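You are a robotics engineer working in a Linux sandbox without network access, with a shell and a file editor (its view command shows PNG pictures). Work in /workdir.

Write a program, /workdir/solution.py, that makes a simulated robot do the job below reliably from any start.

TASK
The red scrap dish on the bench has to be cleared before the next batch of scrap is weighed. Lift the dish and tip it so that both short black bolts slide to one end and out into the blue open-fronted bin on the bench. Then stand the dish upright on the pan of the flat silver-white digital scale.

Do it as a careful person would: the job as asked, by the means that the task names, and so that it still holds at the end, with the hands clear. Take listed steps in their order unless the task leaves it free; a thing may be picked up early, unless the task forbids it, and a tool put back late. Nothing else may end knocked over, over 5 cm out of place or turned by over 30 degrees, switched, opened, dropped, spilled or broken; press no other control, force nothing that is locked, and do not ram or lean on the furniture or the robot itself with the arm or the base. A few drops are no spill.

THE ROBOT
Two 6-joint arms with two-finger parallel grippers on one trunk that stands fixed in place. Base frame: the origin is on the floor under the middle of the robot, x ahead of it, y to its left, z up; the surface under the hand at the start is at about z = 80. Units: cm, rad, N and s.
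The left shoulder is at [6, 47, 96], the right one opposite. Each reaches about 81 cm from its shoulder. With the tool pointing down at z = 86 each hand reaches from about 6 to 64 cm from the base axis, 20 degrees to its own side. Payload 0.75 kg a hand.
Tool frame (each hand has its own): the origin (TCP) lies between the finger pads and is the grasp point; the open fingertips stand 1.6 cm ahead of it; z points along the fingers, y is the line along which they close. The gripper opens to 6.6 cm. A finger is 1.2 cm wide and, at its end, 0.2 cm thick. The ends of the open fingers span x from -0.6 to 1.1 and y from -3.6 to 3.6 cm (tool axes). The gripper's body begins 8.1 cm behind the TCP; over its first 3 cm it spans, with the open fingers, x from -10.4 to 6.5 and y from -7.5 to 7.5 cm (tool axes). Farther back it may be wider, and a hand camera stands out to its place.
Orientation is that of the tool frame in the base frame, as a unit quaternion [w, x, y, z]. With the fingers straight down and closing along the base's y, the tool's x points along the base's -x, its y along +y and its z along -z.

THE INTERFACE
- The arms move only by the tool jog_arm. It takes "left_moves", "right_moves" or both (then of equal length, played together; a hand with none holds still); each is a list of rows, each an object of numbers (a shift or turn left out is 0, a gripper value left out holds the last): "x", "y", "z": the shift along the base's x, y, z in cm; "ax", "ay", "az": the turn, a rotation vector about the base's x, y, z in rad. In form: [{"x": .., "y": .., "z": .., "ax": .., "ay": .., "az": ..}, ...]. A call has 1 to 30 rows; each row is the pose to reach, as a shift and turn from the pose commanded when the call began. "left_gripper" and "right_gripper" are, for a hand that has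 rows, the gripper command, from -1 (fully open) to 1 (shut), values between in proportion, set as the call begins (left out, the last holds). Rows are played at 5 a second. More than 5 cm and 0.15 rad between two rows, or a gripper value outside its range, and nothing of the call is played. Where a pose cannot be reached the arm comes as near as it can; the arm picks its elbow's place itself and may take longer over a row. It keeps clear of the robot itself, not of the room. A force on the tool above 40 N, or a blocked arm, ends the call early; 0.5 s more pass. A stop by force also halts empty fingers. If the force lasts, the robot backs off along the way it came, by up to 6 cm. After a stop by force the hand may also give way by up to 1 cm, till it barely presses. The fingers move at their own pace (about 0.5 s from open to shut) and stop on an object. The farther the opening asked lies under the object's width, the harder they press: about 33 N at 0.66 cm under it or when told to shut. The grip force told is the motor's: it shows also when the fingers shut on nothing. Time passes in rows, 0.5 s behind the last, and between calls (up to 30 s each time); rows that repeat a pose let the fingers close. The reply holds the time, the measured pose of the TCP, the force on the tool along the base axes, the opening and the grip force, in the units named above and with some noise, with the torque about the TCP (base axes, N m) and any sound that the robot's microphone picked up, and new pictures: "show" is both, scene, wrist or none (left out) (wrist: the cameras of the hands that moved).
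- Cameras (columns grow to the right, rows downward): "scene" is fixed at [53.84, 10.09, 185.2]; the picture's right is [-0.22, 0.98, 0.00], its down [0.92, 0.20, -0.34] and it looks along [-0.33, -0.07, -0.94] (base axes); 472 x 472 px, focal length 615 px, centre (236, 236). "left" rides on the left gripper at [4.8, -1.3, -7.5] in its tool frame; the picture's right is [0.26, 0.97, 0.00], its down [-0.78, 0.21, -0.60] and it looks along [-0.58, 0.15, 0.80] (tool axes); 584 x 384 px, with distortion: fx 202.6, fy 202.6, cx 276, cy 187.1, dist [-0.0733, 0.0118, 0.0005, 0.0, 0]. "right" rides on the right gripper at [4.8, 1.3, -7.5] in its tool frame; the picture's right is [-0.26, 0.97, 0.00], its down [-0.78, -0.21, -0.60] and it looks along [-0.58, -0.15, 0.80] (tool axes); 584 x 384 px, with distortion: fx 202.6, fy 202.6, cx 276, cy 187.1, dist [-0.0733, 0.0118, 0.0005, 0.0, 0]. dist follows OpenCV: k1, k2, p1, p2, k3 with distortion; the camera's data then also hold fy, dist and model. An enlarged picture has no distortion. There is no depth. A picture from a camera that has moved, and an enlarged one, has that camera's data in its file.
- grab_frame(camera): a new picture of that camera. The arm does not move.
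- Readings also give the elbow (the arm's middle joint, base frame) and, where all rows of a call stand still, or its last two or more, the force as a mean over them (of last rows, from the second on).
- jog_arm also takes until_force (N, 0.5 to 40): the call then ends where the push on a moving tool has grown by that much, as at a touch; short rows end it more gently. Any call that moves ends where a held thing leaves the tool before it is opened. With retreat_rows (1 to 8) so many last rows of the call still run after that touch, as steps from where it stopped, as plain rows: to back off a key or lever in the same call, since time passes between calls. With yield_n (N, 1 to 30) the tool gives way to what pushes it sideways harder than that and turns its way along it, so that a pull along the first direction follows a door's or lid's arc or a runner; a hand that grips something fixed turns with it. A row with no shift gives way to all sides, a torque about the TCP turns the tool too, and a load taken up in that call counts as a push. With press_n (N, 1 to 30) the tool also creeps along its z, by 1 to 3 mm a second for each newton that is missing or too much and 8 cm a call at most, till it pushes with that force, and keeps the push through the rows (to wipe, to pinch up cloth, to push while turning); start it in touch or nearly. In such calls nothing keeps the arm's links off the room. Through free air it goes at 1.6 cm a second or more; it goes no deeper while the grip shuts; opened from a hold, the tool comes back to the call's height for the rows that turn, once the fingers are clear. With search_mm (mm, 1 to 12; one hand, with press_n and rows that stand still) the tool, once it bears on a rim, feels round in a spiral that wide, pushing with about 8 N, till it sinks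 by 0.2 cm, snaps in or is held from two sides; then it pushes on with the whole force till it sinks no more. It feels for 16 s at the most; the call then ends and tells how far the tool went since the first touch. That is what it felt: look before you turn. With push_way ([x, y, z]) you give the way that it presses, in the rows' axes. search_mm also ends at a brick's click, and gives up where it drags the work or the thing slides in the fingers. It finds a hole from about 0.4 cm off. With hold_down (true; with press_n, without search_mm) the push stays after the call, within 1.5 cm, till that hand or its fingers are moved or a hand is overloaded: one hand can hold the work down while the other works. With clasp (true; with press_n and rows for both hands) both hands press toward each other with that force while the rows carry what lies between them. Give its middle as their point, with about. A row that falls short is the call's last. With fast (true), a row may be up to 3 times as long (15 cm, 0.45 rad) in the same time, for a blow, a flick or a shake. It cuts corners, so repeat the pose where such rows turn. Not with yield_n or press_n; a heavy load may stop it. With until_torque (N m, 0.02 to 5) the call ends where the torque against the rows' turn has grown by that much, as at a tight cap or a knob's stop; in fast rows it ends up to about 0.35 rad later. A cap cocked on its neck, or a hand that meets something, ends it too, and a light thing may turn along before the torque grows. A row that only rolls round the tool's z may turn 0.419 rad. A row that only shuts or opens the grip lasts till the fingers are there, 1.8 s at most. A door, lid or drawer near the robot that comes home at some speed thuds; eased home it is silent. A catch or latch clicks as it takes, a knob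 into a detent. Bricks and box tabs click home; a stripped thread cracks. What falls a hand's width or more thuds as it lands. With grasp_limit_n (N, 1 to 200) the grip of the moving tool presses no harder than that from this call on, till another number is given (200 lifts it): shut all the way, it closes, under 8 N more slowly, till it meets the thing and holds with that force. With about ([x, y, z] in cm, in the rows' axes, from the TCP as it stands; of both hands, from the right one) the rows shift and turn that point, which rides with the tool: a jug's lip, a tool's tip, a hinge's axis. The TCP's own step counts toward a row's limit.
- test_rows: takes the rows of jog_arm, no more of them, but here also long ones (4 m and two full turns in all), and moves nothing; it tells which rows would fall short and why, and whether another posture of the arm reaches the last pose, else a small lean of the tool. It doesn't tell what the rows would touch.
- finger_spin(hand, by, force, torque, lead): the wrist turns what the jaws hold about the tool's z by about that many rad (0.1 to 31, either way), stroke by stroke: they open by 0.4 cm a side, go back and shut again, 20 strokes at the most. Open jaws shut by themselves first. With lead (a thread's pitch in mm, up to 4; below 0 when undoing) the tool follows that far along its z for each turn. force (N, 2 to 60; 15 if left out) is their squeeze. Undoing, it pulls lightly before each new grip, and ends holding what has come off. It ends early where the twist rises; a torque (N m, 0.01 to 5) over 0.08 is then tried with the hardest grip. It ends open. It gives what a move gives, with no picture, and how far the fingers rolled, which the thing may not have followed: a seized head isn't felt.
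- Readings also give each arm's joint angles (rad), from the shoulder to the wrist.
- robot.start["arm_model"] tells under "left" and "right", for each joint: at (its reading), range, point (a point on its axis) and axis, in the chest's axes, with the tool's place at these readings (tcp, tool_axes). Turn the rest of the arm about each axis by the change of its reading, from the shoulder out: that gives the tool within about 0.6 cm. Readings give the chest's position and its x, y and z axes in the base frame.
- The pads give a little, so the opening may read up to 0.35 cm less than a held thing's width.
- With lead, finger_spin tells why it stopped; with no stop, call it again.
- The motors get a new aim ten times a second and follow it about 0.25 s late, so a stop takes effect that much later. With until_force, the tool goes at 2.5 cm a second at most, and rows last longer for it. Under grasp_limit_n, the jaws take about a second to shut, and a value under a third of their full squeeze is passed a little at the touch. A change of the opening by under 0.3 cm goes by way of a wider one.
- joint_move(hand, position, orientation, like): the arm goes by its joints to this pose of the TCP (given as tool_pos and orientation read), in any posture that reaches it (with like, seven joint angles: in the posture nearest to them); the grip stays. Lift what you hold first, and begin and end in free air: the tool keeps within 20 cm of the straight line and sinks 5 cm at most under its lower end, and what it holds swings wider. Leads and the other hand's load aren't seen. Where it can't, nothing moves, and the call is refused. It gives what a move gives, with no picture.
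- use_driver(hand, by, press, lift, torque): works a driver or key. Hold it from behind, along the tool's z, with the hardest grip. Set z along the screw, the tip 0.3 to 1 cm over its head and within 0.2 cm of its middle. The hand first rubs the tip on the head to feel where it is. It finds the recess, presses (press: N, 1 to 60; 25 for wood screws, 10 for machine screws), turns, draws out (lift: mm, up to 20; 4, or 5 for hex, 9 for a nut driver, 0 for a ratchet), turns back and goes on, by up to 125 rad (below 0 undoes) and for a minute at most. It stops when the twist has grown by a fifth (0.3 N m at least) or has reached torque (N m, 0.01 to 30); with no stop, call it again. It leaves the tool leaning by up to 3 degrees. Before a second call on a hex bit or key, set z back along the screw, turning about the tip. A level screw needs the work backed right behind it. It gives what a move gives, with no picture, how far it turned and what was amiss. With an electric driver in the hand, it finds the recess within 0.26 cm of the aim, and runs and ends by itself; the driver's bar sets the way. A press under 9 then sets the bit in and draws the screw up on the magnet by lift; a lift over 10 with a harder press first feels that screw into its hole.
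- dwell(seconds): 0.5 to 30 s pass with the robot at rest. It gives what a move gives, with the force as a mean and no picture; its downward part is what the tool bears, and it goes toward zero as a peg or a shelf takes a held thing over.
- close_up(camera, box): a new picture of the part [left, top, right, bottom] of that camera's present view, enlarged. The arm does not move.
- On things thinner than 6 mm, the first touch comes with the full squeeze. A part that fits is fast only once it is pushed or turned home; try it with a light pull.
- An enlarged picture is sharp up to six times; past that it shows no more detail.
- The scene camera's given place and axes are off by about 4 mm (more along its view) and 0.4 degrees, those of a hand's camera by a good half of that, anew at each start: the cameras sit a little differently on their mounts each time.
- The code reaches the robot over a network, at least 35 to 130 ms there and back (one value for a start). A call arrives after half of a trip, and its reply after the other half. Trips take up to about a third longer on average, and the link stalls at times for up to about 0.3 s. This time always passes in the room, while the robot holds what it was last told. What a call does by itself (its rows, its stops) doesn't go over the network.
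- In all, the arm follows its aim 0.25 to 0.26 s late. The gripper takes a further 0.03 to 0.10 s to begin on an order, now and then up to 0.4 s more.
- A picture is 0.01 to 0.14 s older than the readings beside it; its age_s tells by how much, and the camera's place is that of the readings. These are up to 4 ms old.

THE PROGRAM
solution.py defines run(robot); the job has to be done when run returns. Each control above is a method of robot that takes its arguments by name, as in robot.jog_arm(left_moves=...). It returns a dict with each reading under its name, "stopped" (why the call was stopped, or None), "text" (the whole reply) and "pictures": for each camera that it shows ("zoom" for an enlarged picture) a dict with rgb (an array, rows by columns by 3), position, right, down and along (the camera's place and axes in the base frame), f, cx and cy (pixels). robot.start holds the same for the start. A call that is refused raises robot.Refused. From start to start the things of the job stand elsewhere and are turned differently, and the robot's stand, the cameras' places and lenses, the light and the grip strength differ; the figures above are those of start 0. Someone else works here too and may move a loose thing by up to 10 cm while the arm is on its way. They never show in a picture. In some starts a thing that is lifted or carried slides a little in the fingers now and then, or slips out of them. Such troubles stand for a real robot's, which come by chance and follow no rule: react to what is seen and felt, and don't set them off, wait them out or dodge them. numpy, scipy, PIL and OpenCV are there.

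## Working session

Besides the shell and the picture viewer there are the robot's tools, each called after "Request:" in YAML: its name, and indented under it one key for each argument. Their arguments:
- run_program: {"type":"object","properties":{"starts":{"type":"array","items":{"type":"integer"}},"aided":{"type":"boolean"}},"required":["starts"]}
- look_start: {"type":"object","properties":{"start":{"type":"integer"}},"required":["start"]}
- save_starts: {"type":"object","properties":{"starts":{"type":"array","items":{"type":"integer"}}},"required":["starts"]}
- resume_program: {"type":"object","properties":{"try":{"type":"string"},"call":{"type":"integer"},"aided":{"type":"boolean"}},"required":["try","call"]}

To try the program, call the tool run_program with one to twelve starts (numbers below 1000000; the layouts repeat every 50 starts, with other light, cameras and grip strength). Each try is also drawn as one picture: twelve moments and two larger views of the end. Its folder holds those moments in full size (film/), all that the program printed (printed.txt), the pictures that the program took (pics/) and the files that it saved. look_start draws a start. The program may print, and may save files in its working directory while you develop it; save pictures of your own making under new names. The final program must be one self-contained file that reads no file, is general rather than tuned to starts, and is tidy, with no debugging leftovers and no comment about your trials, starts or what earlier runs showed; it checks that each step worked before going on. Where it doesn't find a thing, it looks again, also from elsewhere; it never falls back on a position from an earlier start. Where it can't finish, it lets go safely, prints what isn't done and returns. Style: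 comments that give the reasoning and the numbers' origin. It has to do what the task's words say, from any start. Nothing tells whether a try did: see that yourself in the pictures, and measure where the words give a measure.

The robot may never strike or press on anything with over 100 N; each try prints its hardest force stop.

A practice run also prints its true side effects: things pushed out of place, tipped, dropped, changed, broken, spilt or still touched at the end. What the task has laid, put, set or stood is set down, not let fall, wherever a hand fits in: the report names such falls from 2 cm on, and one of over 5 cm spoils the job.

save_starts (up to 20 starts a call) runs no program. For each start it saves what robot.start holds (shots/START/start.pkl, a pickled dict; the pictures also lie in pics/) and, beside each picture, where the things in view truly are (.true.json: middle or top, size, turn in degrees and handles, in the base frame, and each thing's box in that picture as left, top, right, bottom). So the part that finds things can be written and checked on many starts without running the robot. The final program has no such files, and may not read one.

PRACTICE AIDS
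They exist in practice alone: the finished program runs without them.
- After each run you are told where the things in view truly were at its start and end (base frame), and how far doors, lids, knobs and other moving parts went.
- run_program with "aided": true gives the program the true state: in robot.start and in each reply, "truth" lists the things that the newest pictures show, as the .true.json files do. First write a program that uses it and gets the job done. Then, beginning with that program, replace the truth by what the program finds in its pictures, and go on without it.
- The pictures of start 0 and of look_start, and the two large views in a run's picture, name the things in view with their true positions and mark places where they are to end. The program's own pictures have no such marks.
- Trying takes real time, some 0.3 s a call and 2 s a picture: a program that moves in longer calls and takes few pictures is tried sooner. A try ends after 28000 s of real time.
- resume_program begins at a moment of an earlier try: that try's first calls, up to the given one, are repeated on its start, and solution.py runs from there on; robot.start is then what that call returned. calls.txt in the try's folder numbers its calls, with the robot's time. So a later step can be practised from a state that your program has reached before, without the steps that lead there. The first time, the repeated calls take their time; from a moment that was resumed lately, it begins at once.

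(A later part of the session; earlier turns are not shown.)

```bash
cd /workdir; cat src/a_base.py src/b_vision.py
```

```text
"""Tip the two bolts from the red dish into the blue bin, then stand the dish on the scale.

The dish (8 cm across) is wider than the gripper opens, so it is pinched by a long wall.
One arm cannot span both the bin and the scale, so the dish changes hands on the bench.
Each round begins with a fresh look and does the next thing that is still undone; a thing
that was moved or a dish that slipped is thus met by the same code as the plain case.
A bolt that was spilled on the bench is laid back into the dish and tipped out again.

Lengths are in cm, angles in rad, poses are 4 x 4 matrices in the base frame.
"""
from contextlib import suppress
from copy import copy
from dataclasses import dataclass
from functools import partial
from itertools import product

import cv2
import numpy as np
from numpy.linalg import inv, norm
from scipy.optimize import least_squares
from scipy.spatial.transform import Rotation

X, Y, Z = np.eye(3)
DEG = np.pi / 180


class Setback(Exception):
    """A step did not work out; the job goes on from a fresh look."""


# ---------------------------------------------------------------- geometry

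def turn(vector):
    return cv2.Rodrigues(np.asarray(vector, float))[0]


def spin(axis, angles):
    """Rotation matrices about one axis for an array of angles."""
    return Rotation.from_rotvec(np.outer(angles, axis)).as_matrix()


def rotvec(matrix):
    return Rotation.from_matrix(matrix).as_rotvec()


def pose(position, axes=np.eye(3)):
    T = np.eye(4)
    T[:3, :3], T[:3, 3] = axes, position
    return T


def level(x, y, z, yaw):
    return pose((x, y, z), turn(Z * yaw))


def raised(T, height):
    return pose(Z * height) @ T


def apply(T, points):
    return np.asarray(points) @ T[:3, :3].T + T[:3, 3]


def yaw_of(T):
    return np.arctan2(T[1, 0], T[0, 0])


def tilt_of(T):
    return np.arccos(np.clip(T[2, 2], -1, 1))


def wrap(angle):
    return (angle + np.pi) % (2 * np.pi) - np.pi


def apart(A, B):
    """Distance and angle between two poses."""
    return norm(A[:3, 3] - B[:3, 3]), norm(rotvec(A[:3, :3] @ B[:3, :3].T))


def blend(A, B, share):
    axes = turn(share * rotvec(B[:3, :3] @ A[:3, :3].T)) @ A[:3, :3]
    return pose(A[:3, 3] + share * (B[:3, 3] - A[:3, 3]), axes)


def corners(xs, ys, zs):
    return np.array(list(product(xs, ys, zs)), float)


def ring(half_x, half_y, radius, z):
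    """Points round a level rectangle with rounded corners."""
    angle = (np.linspace(0, 1, 5) + np.arange(4)[:, None]).ravel() * np.pi / 2
    x = np.repeat([1, -1, -1, 1], 5) * (half_x - radius) + radius * np.cos(angle)
    y = np.repeat([1, 1, -1, -1], 5) * (half_y - radius) + radius * np.sin(angle)
    return np.c_[x, y, np.full(20, z)]


def outside(shape, points):
    """How far 2-D points lie outside the convex hull of a 2-D shape (below 0 inside)."""
    hull = shape[cv2.convexHull(shape.astype(np.float32), returnPoints=False)[:, 0]]
    edge = np.roll(hull, -1, 0) - hull
    normal = np.c_[edge[:, 1], -edge[:, 0]] / (norm(edge, axis=1, keepdims=True) + 1e-12)
    return (points @ normal.T - (hull * normal).sum(1)).max(-1)


def corner_gap(a, b):
    """Distance from a square corner, given the distances from its two faces (below 0 inside)."""
    return np.hypot(np.maximum(a, 0), np.maximum(b, 0)) + np.minimum(np.maximum(a, b), 0)


def ground_gap(points, T, size):
    """Level distance of points from the ground plan of a box that stands at T."""
    over = np.abs(apply(inv(T), points)) - np.array(size) / 2
    return corner_gap(over[..., 0], over[..., 1])


# ---------------------------------------------------------------- the things
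# Sizes are the things' own, details are measured in enlarged pictures. Each thing's frame
# lies in the middle of its underside.

BENCH = 80.0
DISH_SIZE = (10.0, 8.0, 3.0)
DISH_WALL = 0.3
DISH = np.vstack([ring(5 - inset, 4 - inset, 1.1 - inset, z)    # rim and foot are rounded
                  for inset, z in ((0.12, 3.0), (0, 2.9), (0, 0.5), (0.15, 0.15), (0.5, 0))])
BIN_SIZE = (12.1, 16.5, 7.5)             # over the rails along its sides
BIN = np.vstack([corners((-5.5, 5.5), (-5.9, 8.25), (0.0,)),       # floor
                 corners((-5.5, 5.5), (-8.25,), (3.4,)),           # low, sloping front at -y
                 corners((-6.05, 6.05), (-4.7, 8.25), (7.4,))])    # rails
BIN_MOUTH = np.vstack([corners((-5.2, 5.2), (-7.9,), (3.4,)),
                       corners((-5.2, 5.2), (-4.7, 7.9), (7.4,))])
SCALE_SIZE = (17.0, 22.0, 1.8)
SCALE_CORNER = 2.2
BUTTON = np.array([5.5, -8.6, 1.8])      # the dark tare button, which must not be pressed
PAN = np.array([0.0, 1.8, 1.8])          # middle of the weighing area, clear of the display
BOLTS = 2
BOLT_RADIUS = 0.9                        # of its flange; it is 2.5 cm long
FINGERTIP = 1.6                          # ahead of the TCP


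def hand_parts(opening):
    """Corners of the hand's convex parts in tool axes, fingers first (from side views of it)."""
    parts = []
    for side in (-1, 1):
        def section(xs, ys, z):
            return corners(xs, side * (opening / 2 + np.array(ys)), (z,))
        waist = section((-2.3, 2.1), (0.5, 2.6), -3.6)
        parts.append(np.vstack([section((-0.6, 0.6), (0, 0.2), FINGERTIP), waist]))
        parts.append(np.vstack([waist, section((-2.7, 3.0), (0.7, 3.0), -5.0),
                                section((-2.7, 3.0), (0.8, 3.0), -6.0),
                                section((-2.3, 2.3), (0.8, 3.0), -8.1)]))
    return parts + [corners((-2.3, 3.2), (-7.6, 7.6), (-8.1, -11.0)),     # finger rail
                    corners((3.0, 6.6), (-2.5, 2.5), (-7.5, -10.2)),      # camera
                    corners((-3.0, -10.6), (-2.6, 2.6), (-10.2, -14.5)),  # bracket
                    corners((-3.5, 3.5), (-3.5, 3.5), (-11.0, -22.0))]    # wrist


# ---------------------------------------------------------------- seeing

class View:
    """A picture with its camera. `robot_parts` are convex point sets that block the view."""

    slack = 0.02      # round their outlines: 1.7 cm at the arms' distance from the scene camera
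    standing = (5.0, 5.0, 0.05, 0.005, 0.005, 0.5)    # spread of a thing that stands level
    reach = np.inf    # how far away a thing may be for its place to be trusted

    def __init__(self, camera, picture, robot_parts):
        self.camera, self.robot_parts, self.cover = camera, robot_parts, []
        self.rgb = cv2.GaussianBlur(picture["rgb"].astype(np.float32), (0, 0), 0.7)
        axes = np.c_[picture["right"], picture["down"], picture["along"]]
        self.T = pose(picture["position"], Rotation.from_matrix(axes).as_matrix())
        self.K = np.array([[picture["f"], 0, picture["cx"]],
                           [0, picture.get("fy", picture["f"]), picture["cy"]], [0, 0, 1.0]])
        self.dist = np.array(picture.get("dist", np.zeros(5)), float)
        self.size = np.array(self.rgb.shape[1::-1])

    def past(self, dish):
        """The same view, for things that a dish at this pose may cover."""
        view = copy(self)
        view.cover = [] if dish is None else [apply(dish, DISH)]
        return view

    def flatten(self, points):
        """Base-frame points on the ideal image plane at distance 1."""
        seen = (np.asarray(points) - self.T[:3, 3]) @ self.T[:3, :3]
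        return seen[..., :2] / np.maximum(seen[..., 2:], 0.3)

    def pixels(self, points):
        flat = self.flatten(points)
        r2 = np.minimum((flat ** 2).sum(-1, keepdims=True), 5)    # the lens model's range
        flat = flat * (1 + self.dist[0] * r2 + self.dist[1] * r2 ** 2)
        return flat * self.K.diagonal()[:2] + self.K[:2, 2]

    def undistort(self, pixels):
        pixels = np.asarray(pixels, float).reshape(-1, 1, 2)
        return cv2.undistortPointsIter(pixels, self.K, self.dist, None, None, (3, 20, 1e-6))[:, 0]

    def on_plane(self, pixels, z):
        flat = self.undistort(pixels)
        rays = np.c_[flat, np.ones(len(flat))] @ self.T[:3, :3].T
        return self.T[:3, 3] + rays * (z - self.T[2, 3]) / np.minimum(rays[:, 2:], -1e-3)

    def distance(self, point):
        return norm(point - self.T[:3, 3])

    def sample(self, image, points):
        """The image's values where a 2-D array of base-frame points is seen."""
        return cv2.remap(image, self.pixels(points).astype(np.float32), None, cv2.INTER_LINEAR,
                         borderMode=cv2.BORDER_REPLICATE)

    def clear(self, pixels):
        """Which pixels lie within the picture and are not covered."""
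        flat = self.undistort(pixels)

        def under(shapes):
            return np.any([outside(self.flatten(s), flat) < self.slack for s in shapes], axis=0)

        covered = (under(self.robot_parts) & self.opaque(pixels)) | under(self.cover)
        return ((pixels > 2) & (pixels < self.size - 3)).all(1) & ~covered

    def opaque(self, pixels):
        return True

    def dark(self):
        """Fingers and bolts reach grey level 100 in bright light; the bench has 150 and more."""
        return self.rgb.max(-1) < 130

    def excess(self, channel):
        """How far one colour stands out over the others, in grey levels."""
        return self.rgb[..., channel] - np.delete(self.rgb, channel, -1).max(-1)

    def tint(self, channel):
        """The same as a share of the brightness; the 15 calms the grain in the dark."""
        return self.excess(channel) / (self.rgb[..., channel] + 15)


class HandView(View):
    """The fingers are so near the lens that its mount's play shifts them by 30 pixels.
    So they are given a wide outline, of which only the dark grey part counts as finger."""

    slack = 0.1
    standing = (5.0, 5.0, 1.5, 0.1, 0.1, 0.5)    # the hand's read pose is off by up to 6 degrees
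    reach = 36.0                                 # farther off, that makes more than 4 cm

    def opaque(self, pixels):
        finger = self.dark() & (self.excess(0) < RED_DISH.excess)
        columns, rows = np.clip(pixels, 0, self.size - 1).astype(int).T
        return cv2.dilate(finger.astype(np.uint8), np.ones((7, 7), np.uint8))[rows, columns] > 0


@dataclass(frozen=True)
class Thing:
    shape: np.ndarray
    channel: int
    tint: float       # halfway between the grey bench (under 0.1) and the thing's palest wall
    excess: float     # more than its reflection on the fingers (25 for the dish) shows
    area: tuple       # least and most cm^2 that it covers, seen from above


RED_DISH = Thing(DISH, 0, 0.24, 38, (22, 140))
BLUE_BIN = Thing(BIN, 2, 0.20, 8, (70, 400))


def patches(view, thing):
    """Outlines (in pixels) of the patches of the thing's colour, largest first."""
    mask = (view.tint(thing.channel) > thing.tint) & (view.excess(thing.channel) > thing.excess)
    mask = cv2.morphologyEx(mask.astype(np.uint8), cv2.MORPH_OPEN, np.ones((2, 2), np.uint8))

    def pure(contour):
        # In the dish and the bin the middle channel lies at most 0.22 of the way up from the
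        # lowest to the highest; in sky-blue and steel-blue things it lies at 0.32 and more.
        inside = cv2.fillPoly(np.zeros_like(mask), [contour], 1) & mask
        low, middle, high = np.sort(np.median(view.rgb[inside > 0], axis=0))
        return middle - low < 0.27 * (high - low)

    found = cv2.findContours(mask, cv2.RETR_EXTERNAL, cv2.CHAIN_APPROX_NONE)[0]
    found = sorted((c for c in found if len(c) > 30 and pure(c)), key=cv2.contourArea, reverse=True)
    return [c[:, 0].astype(float) for c in found[:8]]


def fit_outline(view, thing, outline, guess, spread):
    """The pose near `guess` whose silhouette fits the outline, and the share of it that does.

    `spread` tells how far the guess may be off along and about the thing's own x, y and z.
    """
    step = np.roll(outline, -3, 0) - np.roll(outline, 3, 0)
    outward = np.c_[-step[:, 1], step[:, 0]] / (norm(step, axis=1, keepdims=True) + 1e-9)
    edge = (outline + 0.4 * outward)[::max(1, len(outline) // 200)]    # contours run inside
    flat, true_edge = view.undistort(edge), view.clear(edge)
    if true_edge.sum() < 20:
        return guess, 0.0
    distance = view.distance(guess[:3, 3])
    grain = max(0.05, 0.7 * distance / view.K[0, 0])

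    def moved(change):
        return guess @ pose(change[:3], turn(change[3:]))

    def gaps(change):
        return outside(view.flatten(apply(moved(change), thing.shape)), flat) * distance

    def misfit(change, scale):
        # Whatever covers the thing draws its outline inward, never outward: so points far
        # inside are forgiven and points outside are not.
        gap = gaps(change) / scale
        cost = np.where(gap > 0, 2 * np.sqrt(1 + gap ** 2) - 2, np.log1p(gap ** 2) * true_edge)
        return np.r_[np.sign(gap) * np.sqrt(cost), 2 * change / spread]

    change = np.zeros(6)
    for scale in (6 * grain, grain):
        change = least_squares(misfit, change, x_scale=[1, 1, 1, 0.2, 0.2, 0.2],
                               args=(scale,), max_nfev=25, ftol=1e-4).x
    gap = gaps(change)
    counted = true_edge | (gap > 3 * grain)
    return moved(change), float(np.mean(np.abs(gap[counted]) < 3 * grain))


HAND_EYE = (4.0, 4.0, 4.0, 0.15, 0.15, 0.3)       # what a hand camera's read pose may be off
PINCHED = (1.0, 0.15, 0.6, 0.03, 0.2, 0.03)       # a pinched wall can only slide in its plane
IN_AIR = (3.0, 3.0, 3.0, 0.1, 0.1, 0.1)


def find_standing(view, thing):
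    """Search a whole picture for a thing on the bench; gives its pose and the fit's share."""
    best, best_share = None, 0.0
    height = thing.shape[:, 2].max()
    for outline in patches(view, thing):
        ground = view.on_plane(outline, BENCH + height / 2)[:, :2].astype(np.float32)
        (x, y), sides, angle = cv2.minAreaRect(ground)
        if (not thing.area[0] < sides[0] * sides[1] < thing.area[1]
                or view.distance((x, y, BENCH)) > view.reach):
            continue
        for quarter in range(4 if thing is BLUE_BIN else 2):
            guess = level(x, y, BENCH, (angle + 90 * quarter) * DEG)
            T, share = fit_outline(view, thing, outline, guess, view.standing)
            if share > best_share:
                best, best_share = T, share
    return best, best_share


def track(view, thing, guess, spread):
    """Fit a thing that should be near `guess`; gives its pose and the fit's share."""
    shape = view.flatten(apply(guess, thing.shape))
    for outline in patches(view, thing):
        flat = view.undistort(outline)
        if np.median(outside(shape, flat)) * view.distance(guess[:3, 3]) < 3:
            # Bays in the outline are highlights, bolts or the robot, never the thing's edge.
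            return fit_outline(view, thing, outline[outside(flat, flat) * view.K[0, 0] > -4],
                               guess, spread)
    return guess, 0.0


class ScaleFinder:
    """The scale has the bench's own grey, so it is known by its edge and its dark button."""

    def __init__(self, view):
        self.view = view
        self.grey = np.log(view.rgb.mean(-1) + 10)
        # Edge points with their normals, 16 to a side, short of the rounded corners.
        run, points, normals = np.linspace(-1, 1, 16)[:, None], [], []
        half = np.array(SCALE_SIZE) / 2
        for out, along in ((X, Y), (-X, Y), (Y, X), (-Y, X)):
            points.append(out * half + run * along * (half - SCALE_CORNER) + Z * SCALE_SIZE[2])
            normals.append(np.tile(out, (16, 1)))
        self.points, self.normals = np.vstack(points), np.vstack(normals)

    def greys(self, states, points):
        """Log brightness at points of the scale, for rows of its x, y and yaw."""
        placed = points.reshape(-1, 3) @ spin(Z, states[:, 2]).transpose(0, 2, 1)
        placed += np.c_[states[:, :2], np.full(len(states), BENCH)][:, None]
        return self.view.sample(self.grey, placed).reshape(len(states), *points.shape[:-1])

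    def contrast(self, states, inward):
        """For each edge point, the range of log brightness over these distances inward."""
        points = self.points - np.asarray(inward)[:, None, None] * self.normals
        return np.ptp(self.greys(states, points), axis=1)

    def button(self, states):
        """How much darker the button's place is than its surround (0 to 1)."""
        angle = np.linspace(0, 2 * np.pi, 12, endpoint=False)
        circle = np.c_[np.cos(angle), np.sin(angle), 0 * angle]
        spot, surround = np.median(
            self.greys(states, BUTTON + np.array([0.65 * circle, 1.6 * circle])), axis=2).T
        return np.clip((surround - spot) / 0.4, 0, 1)

    def plain(self, T):
        """The share of the uncovered pan that is light and smooth. Being polished steel, it
        may grow three times as bright from one corner to the other."""
        grid = corners(np.linspace(-7, 7, 8), np.linspace(-4, 9, 8), SCALE_SIZE[2:])
        grid = grid[self.view.clear(self.view.pixels(apply(T, grid)))]
        if len(grid) < 8:
            return 1.0
        grey = self.view.sample(self.grey, apply(T, grid)[None])[0]
        trend = grid @ np.linalg.lstsq(grid, grey, rcond=None)[0]
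        return float(np.mean((np.abs(grey - trend) < 0.35) & (grey > np.log(75))))

    def in_sight(self, T):
        """Which of the edge points are uncovered, and whether the button is."""
        visible = self.view.clear(self.view.pixels(apply(T, np.vstack([self.points, BUTTON]))))
        return visible[:-1], visible[-1]

    def refine(self, T):
        """The best pose near T and its score, which is 0.8 to 1 for the scale."""
        steps = np.arange(-4, 5)
        for step, reach in ((0.4, 0.5), (0.2, 0.5), (0.1, 0.35)):
            edge_visible, button_visible = self.in_sight(T)
            if min(edge_visible[:32].sum(), edge_visible[32:].sum()) < 8:
                return T, 0.0
            changes = step * corners(steps, steps, steps[1:-1] / 14)    # 14 cm to a corner
            states = changes + (*T[:2, 3], yaw_of(T))
            # A line all round (the bench's grain makes 0.03), none just inside, and the button.
            line = np.minimum(self.contrast(states, np.linspace(-reach, reach, 5)) / 0.12, 1)
            clutter = np.minimum(self.contrast(states, (0.8, 1.3)) / 0.25, 1)
            button = self.button(states) if button_visible else 0.7
            scores = (line - clutter)[:, edge_visible].mean(1) + 0.3 * (button - 1)
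            x, y, yaw = states[np.argsort(scores)[-5:]].mean(0)
            T = level(x, y, BENCH, yaw)
        return T, scores.max() * self.plain(T)

    def search(self):
        """The best pose and its score, from a plan view of all that is within reach."""
        cell, margin = 0.4, 36    # the margin, in cells, holds the scale's half diagonal
        xs, ys = np.arange(5, 80, cell), np.arange(-75, 75, cell)
        ground = corners(xs, ys, (BENCH + SCALE_SIZE[2],)).reshape(len(xs), len(ys), 3)
        slope = np.dstack(np.gradient(self.view.sample(self.grey, ground)))
        visible = self.view.clear(self.view.pixels(ground.reshape(-1, 3))).reshape(len(xs), -1)
        busy = np.minimum(norm(slope, axis=-1) / 0.06, 1) * visible
        inside = corners(np.linspace(-7, 7, 6), np.linspace(-5, 7, 6), (0,))

        def mean_at(image, offsets):
            rows, columns = np.array(image.shape) - 2 * margin
            cells = np.round(offsets[:, :2] / cell).astype(int) + margin
            return sum(image[i:i + rows, j:j + columns] for i, j in cells) / len(cells)

        tried = []
        for yaw in np.arange(0, 180, 3) * DEG:
            axes = turn(Z * yaw)
            lead = np.abs(slope @ axes[:2, 0]) - np.abs(slope @ axes[:2, 1])
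            match = -mean_at(busy, inside @ axes.T)
            for sign, points in ((1, self.points[:32]), (-1, self.points[32:])):
                line = cv2.dilate(np.clip(sign * lead / 0.04, 0, 1), np.ones((3, 3), np.uint8))
                match = match + mean_at(np.where(visible, line, 0.4), points @ axes.T) / 2
            peaks = (match == cv2.dilate(match, np.ones((7, 7), np.uint8))) & (match > 0.3)
            tried += [(match[i, j], xs[i + margin], ys[j + margin], yaw)
                      for i, j in np.argwhere(peaks)]
        picked = []
        for _, x, y, yaw in sorted(tried, reverse=True):
            if len(picked) < 6 and all(np.hypot(x - a, y - b) > 1.5 for a, b, _ in picked):
                picked.append((x, y, yaw))
        found = [self.refine(level(x, y, BENCH, yaw + flip))
                 for x, y, yaw in picked for flip in (0, np.pi)]
        return max((entry for entry in found if self.unmistakable(entry[0])),
                   key=lambda entry: entry[1], default=(None, 0.0))

    def unmistakable(self, T):
        """The bench's edge and grain can pass for the scale's sides, but not for its button."""
        edge_visible, button_visible = self.in_sight(T)
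        dark = self.button(np.array([[T[0, 3], T[1, 3], yaw_of(T)]]))[0] > 0.4
        near = self.view.distance(T[:3, 3]) < self.view.reach
        return near and edge_visible.mean() > 0.6 and button_visible and dark


def within(view, shape):
    """Mask of the uncovered pixels that lie inside the outline of a convex shape."""
    hull = cv2.convexHull(np.round(view.pixels(shape)).astype(np.int32))
    mask = cv2.fillConvexPoly(np.zeros(view.rgb.shape[:2], np.uint8), hull, 1) > 0
    if mask.any():
        mask[mask] = view.clear(np.argwhere(mask)[:, ::-1])
    return mask


def disc(diameter):
    size = max(3, int(diameter) | 1)
    return cv2.getStructuringElement(cv2.MORPH_ELLIPSE, (size, size))


def bolts_in(view, mask, middle):
    """Places of the bolts that a mask shows near the point `middle`, and at its height.

    A bolt covers 2 to 3.2 cm^2 whichever way it lies; a patch of over 4 is two bolts.
    """
    per_cm = view.K[0, 0] / ((middle - view.T[:3, 3]) @ view.T[:3, 2])
    mask = cv2.morphologyEx(mask.astype(np.uint8), cv2.MORPH_CLOSE, disc(0.3 * per_cm))
    mask = cv2.morphologyEx(mask, cv2.MORPH_OPEN, disc(0.45 * per_cm))
    count, labels = cv2.connectedComponents(mask)
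    places = []
    for label in range(1, count):
        pixels = np.argwhere(labels == label)[:, ::-1]
        area = len(pixels) / per_cm ** 2
        if 0.6 < area < 9:
            lengthwise = np.linalg.eigh(np.cov(pixels.T))[1][:, 1]
            parts = np.array_split(pixels[np.argsort(pixels @ lengthwise)], 2 if area > 4 else 1)
            places += [view.on_plane(part.mean(0), middle[2])[0] for part in parts]
    return places


def bolts_in_dish(view, dish):
    """A bolt mirrors up to a fifth of the dish's red. Glare has as little, but is not dark."""
    rim, red = within(view, apply(dish, ring(4.7, 3.7, 0.8, 3.0))), view.excess(0)
    if not rim.any():
        return []
    return bolts_in(view, rim & view.dark() & (red < 0.33 * np.median(red[rim])),
                    apply(dish, Z * 1.6))


def bolts_in_bin(view, bin_pose):
    """Even the shaded corners keep a third of the bin's blue; a bolt has less than a fifth."""
    mouth, blue = within(view, apply(bin_pose, BIN_MOUTH)), view.excess(2)
    if not mouth.any():
        return []
    return bolts_in(view, mouth & (blue < 0.23 * np.median(blue[mouth])), apply(bin_pose, Z * 1.2))


def specks(view, place, share):
    """Mask of the small things that have less than this share of the bench's brightness.

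    The bench round them is judged by its weakest colour, so the dish and the bin are no bench.
    """
    width = 3.5 * view.K[0, 0] / view.distance(place)    # more than a bolt is long
    return view.rgb.max(-1) < share * cv2.morphologyEx(view.rgb.min(-1), cv2.MORPH_CLOSE,
                                                       disc(width))


def bolts_on_bench(view, place, first_view=None):
    """A bolt has less than half of the bench's brightness. Screws, joints and the scale's
    display are as dark, but a fixed camera has seen them before, if only faintly."""
    mask = specks(view, place, 0.55) & (np.maximum(view.tint(0), view.tint(2)) < BLUE_BIN.tint)
    if first_view:
        mask &= ~specks(first_view, place, 0.8)
    return [bolt for bolt in bolts_in(view, mask, place) if view.clear(view.pixels([bolt]))[0]]
```

```bash
cd /workdir; cat src/c_arm.py src/d_plan.py
```

```text
# ---------------------------------------------------------------- moving

FULL_OPENING = 6.6
WALL_OPENING = 2.4    # 1 cm of play on each side of the wall, and room beside the bolts
BOLT_OPENING = 4.4    # the same play for a bolt, however it lies


class Arm:
    """One arm: its kinematics, its readings and its moves.

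    The joints have friction, so the tool rests up to 0.5 cm above its aim after going down
    and 1.7 cm below it after going up. Rows count from the aim, which is therefore tracked.
    """

    def __init__(self, robot, side):
        self.robot, self.side, self.reading = robot, side, robot.start
        model = robot.start["arm_model"][side]
        _, self.shoulder, _, elbow, _, wrist, _ = (np.array(model["point"])
                                                   + robot.start["chest position"])
        self.upper, self.fore = norm(elbow - self.shoulder), norm(wrist - elbow)
        self.hand = norm(np.subtract(model["tcp"], model["point"][5]))
        # The upper arm is cranked: it leans this much more than its joint reads.
        lean_axis = np.array(model["axis"][1])
        self.crank = np.arctan2(np.cross(Z, elbow - self.shoulder) @ lean_axis,
                                (elbow - self.shoulder)[2]) - model["at"][1]
        self.sense = np.sign(model["axis"][0][2])    # the arms' yaw and roll joints are mirrored
        self.limits = np.delete(model["range"], 2, axis=0)    # the third joint is a dummy
        self.aim = self.tool
        self.grasp = None    # the tool's pose in the frame of the dish that it holds
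        self.trail = []      # the way that it has carried the dish
        # At rest the hand hangs beside its shoulder with its bracket turned toward the other
        # arm: there it hides nothing of the bench, even from a scene camera behind the robot.
        outward = np.sign(self.shoulder[1])
        self.rest = level(6, 24 * outward, 106, -outward * np.pi / 2) @ pose(0, turn(Y * np.pi))

    @property
    def tool(self):
        quaternion = np.roll(self.reading[self.side + "_orientation"], -1)
        return pose(self.reading[self.side + "_tool_pos"],
                    Rotation.from_quat(quaternion).as_matrix())

    @property
    def opening(self):
        return self.reading[self.side + "_gripper_width"]

    @property
    def upthrust(self):
        """Upward force on the tool; the joints' friction alone makes -10 to 10 N of it."""
        return self.reading[self.side + "_contact_force"][2]

    @property
    def dish(self):
        return self.tool @ inv(self.grasp)

    @property
    def holding(self):
        """Shut on the dish's wall the jaws read about 0.2 cm, on nothing 0.01."""
        return 0.07 < self.opening < 1.9 and self.reading[self.side + "_gripper_force"] > 5

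    def forward(self, joints):
        """Tool poses for rows of joint angles."""
        yaw, lift, bend, roll, pitch, twist = np.asarray(joints).T
        base = spin(Z, self.sense * yaw)
        forearm = base @ spin(Y, lift + bend)
        axes = forearm @ spin(Z, self.sense * roll) @ spin(Y, pitch) @ spin(Z, self.sense * twist)
        places = (self.shoulder + self.upper * (base @ spin(Y, lift + self.crank))[:, :, 2]
                  + self.fore * forearm[:, :, 2] + self.hand * axes[:, :, 2])
        return [pose(*entry) for entry in zip(places, axes)]

    def inverse(self, poses):
        """Joint angles (elbow up, wrist bent down) and the reach to spare, for tool poses."""
        poses = np.asarray(poses)
        wrist = poses[:, :3, 3] - self.hand * poses[:, :3, 2] - self.shoulder
        span = norm(wrist, axis=1)

        def angle_at(near, far):
            return np.arccos(np.clip((near ** 2 + span ** 2 - far ** 2) / (2 * near * span), -1, 1))

        yaw = np.arctan2(wrist[:, 1], wrist[:, 0])
        slant = np.arccos(wrist[:, 2] / span)
        lift = slant - angle_at(self.upper, self.fore) - self.crank
        forearm = slant + angle_at(self.fore, self.upper)
        M = (spin(Z, yaw) @ spin(Y, forearm)).transpose(0, 2, 1) @ poses[:, :3, :3]
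        joints = np.c_[self.sense * yaw, lift, forearm - lift,
                       self.sense * np.arctan2(M[:, 1, 2], M[:, 0, 2]),
                       np.arccos(np.clip(M[:, 2, 2], -1, 1)),
                       self.sense * np.arctan2(M[:, 2, 1], -M[:, 2, 0])]
        return joints, self.upper + self.fore - span

    def leeway(self, path):
        """How far (rad) a path stays from joint limits, full stretch and a straight wrist."""
        joints, spare = self.inverse(path)
        if len(path) > 1 and np.abs(np.diff(joints, axis=0)).max() > 0.7:
            return -1.0    # a joint would have to jump
        return min((joints - self.limits[:, 0]).min(), (self.limits[:, 1] - joints).min(),
                   joints[:, 4].min() - 0.2, spare.min() / 15)

    def swing(self, start, end):
        """A path on which all joints turn evenly; good for an empty hand in free air."""
        a, b = self.inverse([start, end])[0]
        count = 2 + int(np.abs(b - a).max() / 0.08)
        return self.forward(np.linspace(a, b, count)[1:-1].reshape(-1, 6)) + [end] \
            if count > 2 else [end]

    def parts(self):
        """The arm's convex parts in the base frame, fingers first."""
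        tool = self.tool
        wrist, elbow = apply(tool, -Z * self.hand), np.array(self.reading[self.side + "_elbow"])
        cube = corners((-4, 4), (-4, 4), (-4, 4))
        return ([apply(tool, part) for part in hand_parts(self.opening)]
                + [np.vstack([cube + elbow, cube + other]) for other in (wrist, self.shoulder)])

    def follow(self, path, pace=3.0, turn_pace=0.12, opening=None):
        """Move the aim through the poses, by at most `pace` cm and `turn_pace` rad a row."""
        path = [self.aim] + list(path)
        costs = [max(1e-6, *np.divide(apart(a, b), (pace, turn_pace)))
                 for a, b in zip(path, path[1:])]
        marks = np.r_[0, np.cumsum(costs)]
        stations = np.linspace(0, marks[-1], int(np.ceil(marks[-1])) + 1)[1:]
        at = np.interp(stations, marks, np.arange(len(path)))
        legs = np.minimum(at.astype(int), len(costs) - 1)
        rows = [blend(path[leg], path[leg + 1], share) for leg, share in zip(legs, at - legs)]
        for first in range(0, len(rows), 30):
            self.jog(rows[first:first + 30], opening)
        if apart(self.tool, self.aim)[0] > 4:
            self.aim = self.tool
            raise Setback(f"the {self.side} hand did not get where it was sent")

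    def carry(self, path):
        self.trail += path
        self.follow(path, pace=2.0)

    def retrace(self, way):
        """Go back along a way from the pose reached, higher by what the arm trails going up."""
        reached = np.argmin([sum(apart(T, self.aim)) for T in way])
        self.follow([raised(T, 1.5) for T in way[reached::-1]], pace=2.0, turn_pace=0.1)

    def jog(self, poses, opening=None):
        moves = [dict(zip(("x", "y", "z", "ax", "ay", "az"),
                          map(float, np.r_[T[:3, 3] - self.aim[:3, 3],
                                           rotvec(T[:3, :3] @ self.aim[:3, :3].T)])))
                 for T in poses]
        order = {self.side + "_moves": moves}
        if opening is not None:
            order[self.side + "_gripper"] = 1 - 2 * opening / FULL_OPENING
        self.reading = self.robot.jog_arm(**order)
        self.aim = poses[-1]
        if self.reading["stopped"]:
            self.aim = self.tool
            raise Setback(f"the {self.side} arm stopped: {self.reading['stopped']}")

    def grip(self, opening):
        """Set the jaws; five rows cover their 0.5 s of travel and a late start."""
        self.jog([self.aim] * 5, opening)

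    def nudge(self, target, pace):
        """Shift the aim by what the measured pose lacks, so that friction's offset is kept."""
        tool = self.tool
        self.follow([pose(self.aim[:3, 3] + target[:3, 3] - tool[:3, 3],
                          target[:3, :3] @ tool[:3, :3].T @ self.aim[:3, :3])], pace)

    def touch_down(self, tool_height):
        """Go down in small steps until something bears the hand or what it holds, which
        should happen with the tool about so high over the bench."""
        free = None
        while self.upthrust < (15 if free is None else free) + 5:
            height = self.tool[2, 3]
            if height < BENCH + tool_height - 3:
                raise Setback("nothing was felt under the hand")
            self.jog([raised(self.aim, -0.4)])
            # Friction reads like a touch until the arm slides; from then on it is steady.
            if free is None and height - self.tool[2, 3] > 0.25:
                free = self.upthrust
        self.jog([raised(self.aim, 0.6)])    # takes the push off, so that the fingers do not sink


# ---------------------------------------------------------------- planning

MARGIN = 1.3          # least gap to anything: the readings are off by about 1 cm
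SIDE_MARGIN = 3.0     # the same, plus up to 1.7 cm that friction bends a long move
CARRY_MARGIN = 3.7    # the same, plus 0.7 cm for the sag of the held dish
EDGE_MARGIN = 5.5     # the same, plus a slide in the fingers: the dish must not catch on an edge
PINCH_HEIGHT = 2.6    # of the TCP in the dish: the fingertips stay 0.5 cm off its floor
HOVER = 3.3           # over the grasp: the fingertips are then 1.2 cm above the rim
STAGE = 8.0           # over the grasp: the hand's camera has the whole dish in view
TIP_STEP = 5          # degrees between the poses of the tipping
SAFE_TIP = 70         # degrees; the end wall still holds the bolts safely
ON_END = 90           # the end wall is level
FULL_TIP = 125        # steel slides off it at 110 to 114, and the reading may be 8 too high
EXTRA_TIP = 20        # at most so much more for a bolt that lingers
STRIP = 23.0          # depth of the free strip along the bench's front edge
BOLT_SEAT = 0.9       # ahead of the TCP: a bolt's middle when the fingertips touch the bench
LIP_RISES = (0.3, 1.0, 2.0, 3.5, 5.0, 7.0)    # over the least height, to keep the hand off the bin


def hand_points():
    """Points along all edges of the hand, and how much of the margin each may use up."""
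    points, allowance = [], []
    for index, part in enumerate(hand_parts(WALL_OPENING)):
        pairs = np.array([(a, b) for i, a in enumerate(part) for b in part[:i]])
        shares = np.linspace(0, 1, 7)[:, None, None]
        dense = (pairs[:, 0] * shares + pairs[:, 1] * (1 - shares)).reshape(-1, 3)
        dense = np.vstack([part, dense[np.unique(np.round(dense / 2), axis=0,
                                                 return_index=True)[1]]])
        points.append(dense)
        # The fingertips are guided by the hand's camera, so they may come 1 cm nearer.
        allowance.append(np.full(len(dense), 1.0 if index in (0, 2) else 0.0))
    return np.vstack(points), np.concatenate(allowance)


HAND_POINTS, HAND_ALLOWANCE = hand_points()
DISH_POINTS = np.vstack([ring(5, 4, 1.1, 0), corners((-2.5, 0, 2.5), (-4, 0, 4), (0,)),
                         corners((-5, 5), (0,), (0,))])


def swept(path, points):
    path = np.asarray(path)
    return points @ path[:, :3, :3].transpose(0, 2, 1) + path[:, None, :3, 3]


@dataclass
class World:
    """What was last seen. `back` is the x at which the working strip of the bench ends."""
    dish: np.ndarray = None
    bin: np.ndarray = None
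    scale: np.ndarray = None
    back: float = np.inf
    strays: tuple = ()    # places of spilled bolts

    def blocks(self, points):
        """For each thing in the way, the points' level distance from it and the z of its top."""
        x, y = points[..., 0], points[..., 1]
        things = [(ground_gap(points, T, size), BENCH + size[2])
                  for T, size in ((self.bin, BIN_SIZE), (self.scale, SCALE_SIZE)) if T is not None]
        return things + [(x - 22, 84),                                   # the robot's stand
                         (np.hypot(x - 6, np.abs(y) - 47) - 11, 101),    # the arms' bases
                         (self.back + 4 - x, 88),      # behind the strip stand low fixtures
                         (self.back + 11 - x, 130)]    # and then tall tools

    def gaps(self, points):
        z = points[..., 2]
        return np.min([z - BENCH] + [corner_gap(gap, z - top) for gap, top in self.blocks(points)],
                      axis=0)

    def hand_gap(self, path):
        return (self.gaps(swept(path, HAND_POINTS)) + HAND_ALLOWANCE).min()

    def lift_needed(self, points):
        """How far each row of points must rise to pass safely over all that is not tall."""
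        safe = [np.where(gap < SIDE_MARGIN, top + EDGE_MARGIN, BENCH + CARRY_MARGIN)
                for gap, top in self.blocks(points) if top < BENCH + 10]
        return (np.max(safe, axis=0) - points[..., 2]).max(-1)


def pinch(end, side, along, lean):
    """The tool's pose in the dish's frame for a pinch on a long wall.

    The fingers lean toward the pouring end (`end` is its sign on the dish's x), with the
    camera on that side. The lean is taken off the angle that the wrist must turn through
    to tip the dish, and it lengthens the reach.
    """
    z = X * end * np.sin(lean) - Z * np.cos(lean)
    x = X * end * np.cos(lean) + Z * np.sin(lean)
    return pose((end * along, side * (DISH_SIZE[1] - DISH_WALL) / 2, PINCH_HEIGHT),
                np.c_[x, np.cross(z, x), z])


def eased(grasp):
    """The grasp to stand the dish down with. If it has swung so far in the fingers that the
    hand's back would touch the bench, it goes down aslant and swings back as it lands."""
    grasp = grasp @ pose(0, turn(Y * min(42 * DEG - np.arcsin(grasp[2, 0]), 0)))
    # However deep the pinch looks, the dish's floor keeps the fingertips off the bench.
    return raised(grasp, max(PINCH_HEIGHT - grasp[2, 3], 0))


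def lip_of(grasp):
    """The middle of the rim at the pouring end, which is on the camera's side of the hand."""
    return np.array([np.sign(grasp[0, 0]) * DISH_SIZE[0] / 2, 0, DISH_SIZE[2]])


def can_hold(world, arm, dish, grasp):
    """Whether the arm can go straight down to this grasp and up again."""
    path = [raised(dish @ grasp, height) for height in (STAGE, HOVER, 0)]
    return arm.leeway(path) > 0.1 and world.hand_gap(path) > MARGIN


def can_surely_hold(world, arm, spot, grasp):
    """The same for a dish that is yet to be stood there, up to 0.7 cm and 5 degrees off."""
    return all(can_hold(world, arm, spot @ level(x, y, 0, yaw * DEG), grasp)
               for x, y, yaw in corners((-0.5, 0.5), (-0.5, 0.5), (-5, 5)))


def grasps(world, arm, dish, bolts=(), holds=can_hold, leans=(30, 20, 10, 0)):
    """The pinches that the arm can take, with their costs, best first."""
    bolts = apply(inv(dish), np.reshape(bolts, (-1, 3)))
    found = []
    for end, side, along, lean in product((1, -1), (1, -1), (-1.5, 0.0, 1.5), leans):
        if lean > 30:
            along = max(along, -0.8)    # else the inner finger's back would meet the end wall
        grasp = pinch(end, side, along, lean * DEG)
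        if holds(world, arm, dish, grasp):
            # The inner fingertip needs a patch of 3.2 x 2.2 cm along the wall, free of bolts.
            finger = apply(grasp, Z * FINGERTIP / 2)
            crowding = max((min(2.5 - abs(x - finger[0]), 3.1 - abs(y - finger[1]))
                            for x, y, _ in bolts), default=0.0)
            ease = min(arm.leeway([dish @ grasp]), 0.3)
            found.append((3 * max(crowding, 0) + 0.3 * along + 0.05 * abs(lean - 30) - 2 * ease,
                          grasp))
    return sorted(found, key=lambda entry: entry[0])


def carry_path(world, arm, grasp, start, end):
    """Tool poses that take the level dish from pose to pose as low as is safe, or None."""
    turning = wrap(yaw_of(end) - yaw_of(start))
    turns = [turning] + ([turning - np.sign(turning) * 2 * np.pi] if abs(turning) > 1 else [])
    shares = np.linspace(0, 1, 25)
    body = np.vstack([DISH_POINTS, apply(grasp, HAND_POINTS)])
    # The turn may come late or early, and the way may bow toward the arm's shoulder:
    # either keeps the wrist within reach while it swings round the dish.
    for bow, whole_turn, (begin, finish) in product((0, 6, 12), turns,
                                                    ((0, 1), (0.4, 1), (0, 0.6))):
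        places = start[:2, 3] + np.outer(shares, end[:2, 3] - start[:2, 3])
        inward = arm.shoulder[:2] - places
        places += bow * np.sin(np.pi * shares)[:, None] * inward / norm(inward, axis=1)[:, None]
        yaws = yaw_of(start) + whole_turn * np.clip((shares - begin) / (finish - begin), 0, 1)
        across = [level(*place, BENCH, yaw) for place, yaw in zip(places, yaws)]
        if arm.leeway([raised(T, 8) @ grasp for T in across[2:]]) < -0.2:
            continue
        lifts = world.lift_needed(swept(across, body))
        lifts[[0, -1]] = np.maximum(lifts[[0, -1]], (start[2, 3] - BENCH, end[2, 3] - BENCH))
        # Ramps of 1 in 1.5 lead up to and down from each high place.
        lifts = (lifts - norm(places - places[:, None], axis=-1) / 1.5).max(-1)
        across = [raised(T, lift) for T, lift in zip(across, lifts)] + [end]
        path = [T @ grasp for T in across]
        # A dish that has slid in the fingers may leave the arm tight at the very beginning.
        if (arm.leeway(path) > -0.1 and arm.leeway(path[2:]) > 0.06
                and min(world.hand_gap(path[2:]),
                        world.gaps(swept(across[2:], DISH_POINTS)).min()) > MARGIN):
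            return path
    return None


def tipping(world, grasp, heading, lip_height):
    """Dish poses, TIP_STEP apart, that tip it about its lip, which stays over one spot."""
    lip = lip_of(grasp)
    # The bolts should land 1.5 cm behind the bin's middle, away from the low front; they
    # leave the lip with a little speed and come down about 1 cm beyond it.
    spot = apply(world.bin, Y * 1.5) - turn(Z * heading) @ X
    angles = np.arange(0, FULL_TIP + EXTRA_TIP + 1, TIP_STEP) * DEG
    # Until the dish is on end its bottom edge hangs under the lip, and the arm lags.
    heights = lip_height + np.maximum(np.cos(angles), 0) * (lip[2] + CARRY_MARGIN - MARGIN)
    return [pose((*spot[:2], height) - axes @ lip, axes) for height, axes in zip(
        heights, turn(Z * heading) @ spin(Y, angles) @ turn(Z * np.pi * (lip[0] < 0)))]


@dataclass
class Pour:
    cost: float
    way_there: list    # tool poses
    tipping: list      # dish poses


def plan_pour(world, arm, grasp, start, rises=LIP_RISES, spare=0):
    """The heading that lets the lip stay lowest with room for the wrist, or None.

    `spare` (0 or 1) asks for enough room that a pinch a little off its plan will do too.
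    """
    options = []
    for heading in np.arange(0, 360, 10) * DEG:
        for rise in rises:
            dishes = tipping(world, grasp, heading, BENCH + BIN_SIZE[2] + MARGIN + rise)
            path = [T @ grasp for T in dishes[:FULL_TIP // TIP_STEP + 1]]
            leeway = arm.leeway(path)
            if leeway < -0.3:
                break
            gap = world.hand_gap(path[::-5]) if leeway > 0.06 + 0.07 * spare else 0.0
            if gap > MARGIN + 0.3 + 0.4 * spare:
                options.append((rise - 0.7 * min(gap, 4) - 6 * min(leeway, 0.3), dishes))
                if gap > 4:
                    break
    for cost, dishes in sorted(options, key=lambda entry: entry[0])[:25]:
        way_there = carry_path(world, arm, grasp, start, dishes[0])
        if way_there:
            return Pour(cost, way_there, dishes)
    return None


def grasp_for_pouring(world, arm, dish, bolts, holds, leans=(40, 30, 20, 10, 0), rises=LIP_RISES):
    """The pinch that suits both the bolts' places and the pour, or None."""
    tried, options = [], []
    for cost, grasp in grasps(world, arm, dish, bolts, holds, leans):
        # The two best for each wall and end are enough to choose from.
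        kind = (grasp[0, 0] > 0, grasp[1, 3] > 0)
        if tried.count(kind) < 2:
            tried.append(kind)
            pour = plan_pour(world, arm, grasp, dish, rises, spare=1)
            if pour:
                options.append((cost + pour.cost, grasp))
    return min(options, key=lambda entry: entry[0])[1] if options else None


# A bolt that falls far might bounce over the bin's low front. A lip up to 5 cm over the walls
# will do; else it is worth moving the dish to where it can be held for a lip 3.3 cm over them.
grasp_for_fair_pouring = partial(grasp_for_pouring, rises=LIP_RISES[:4])
grasp_for_low_pouring = partial(grasp_for_pouring, leans=(40, 30), rises=LIP_RISES[:3])


def plan_set_down(world, arm, grasp, start, spots, suits=None):
    """The first spot that suits and on which the arm can stand the dish, and the way; or None."""
    for spot in spots:
        if can_hold(world, arm, spot, eased(grasp)):
            path = carry_path(world, arm, grasp, start, raised(spot, CARRY_MARGIN))
            if path and (suits is None or suits(spot)):
                return spot, path
    return None


def pan_spots(world, arm, grasp, start):
    """The middle of the pan with the dish turned this way or that, the easiest first."""
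    spots = [level(*apply(world.scale, PAN), yaw_of(world.scale) + yaw * DEG)
             for yaw in range(0, 360, 30)]
    return sorted(spots, key=lambda T: apart(T, start)[1] - 10 * min(arm.leeway([T @ grasp]), 0.3))


def grasp_for_weighing(world, arm, dish, bolts, holds):
    """A pinch with which the arm can take the dish to the pan, or None."""
    for _, grasp in grasps(world, arm, dish, bolts, holds):
        if plan_set_down(world, arm, grasp, dish, pan_spots(world, arm, grasp, dish)):
            return grasp
    return None


def bench_spots(world):
    """Free places for the dish between the two arms, the most open and central first."""
    found = []
    for behind, y, yaw in product((12, 14, 10, 16), range(-14, 15, 2), range(0, 360, 30)):
        spot = level(world.back - behind, y, BENCH, yaw * DEG)    # all lie within the STRIP
        points = apply(spot, DISH_POINTS)
        gap = min(ground_gap(points, world.bin, BIN_SIZE).min(),
                  ground_gap(points, world.scale, SCALE_SIZE).min(),
                  *(ground_gap(bolt, spot, DISH_SIZE) - BOLT_RADIUS for bolt in world.strays))
        if gap > 2.5:
            found.append((0.15 * abs(y) + 0.1 * abs(behind - 13) + 0.02 * abs(yaw % 180 - 90)
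                          - 0.5 * min(gap, 7), spot))
    return [spot for _, spot in sorted(found, key=lambda entry: entry[0])]


def plan_fetch(world, arm, bolt):
    """Tool poses that pick a bolt up and that lay it in the middle of the dish, or None."""
    def astride(T, lean):
        return T @ pose(0, turn(Y * (180 - lean) * DEG)) @ pose(-Z * BOLT_SEAT)

    def room(T):
        # The hand's points are those of the narrower opening, so they are shifted both ways.
        wider = [raised(T, 0.5) @ pose(Y * side * (BOLT_OPENING - WALL_OPENING) / 2)
                 for side in (-1, 1)]
        return min(world.hand_gap(wider), MARGIN + 10 * (arm.leeway([T, raised(T, STAGE)]) - 0.1))

    def room_by_dish(T):
        tips = apply(T, corners((-1.5, 1.5), np.linspace(-3.8, 3.8, 5), (0,)))    # at its rim
        return min(room(T), MARGIN + ground_gap(tips, world.dish, DISH_SIZE).min())

    for lean in (0, 15, 30):    # the same for both, so that the bolt is laid as it lay
        pick = max((astride(level(*bolt, yaw * DEG), lean) for yaw in range(0, 360, 15)),
                   key=room_by_dish)
        lay = max((astride(world.dish @ level(0, 0, DISH_WALL + BOLT_RADIUS, yaw), lean)
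                   for yaw in (0, np.pi)), key=room)
        if min(room_by_dish(pick), room(lay)) > MARGIN:
            return pick, lay
    return None


def free_path(world, arm, start, end):
    """A way for the empty hand that keeps above both of its ends and clear of everything."""
    def gap(path):
        dip = min(T[2, 3] for T in path) - min(start[2, 3], end[2, 3])
        return min(world.hand_gap(path), 5 + dip) if arm.leeway(path) > 0 else 0.0

    ways = []
    for height in (0, 6, 12):
        first, last = (raised(T, height if T[2, 3] < 105 else 0) for T in (start, end))
        ways.append([first] + arm.swing(first, last) + [end])
    return max(ways, key=lambda path: min(gap(path), 4))


def lookout(world, arm, place):
    """The easiest tool pose in which the hand's camera looks down on a place from 29 cm."""
    # Leaning by 10 degrees puts the place between the fingertips and the picture's top.
    lean = pose((3.4, 0, 21), turn(Y * 190 * DEG))
    poses = [level(*place[:2], BENCH, yaw * DEG) @ lean for yaw in range(0, 360, 20)]
    return max(poses, key=lambda T: min(arm.leeway([T]), world.hand_gap([T]) / 10, 0.3)
               - 0.05 * apart(T, arm.rest)[1])
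```

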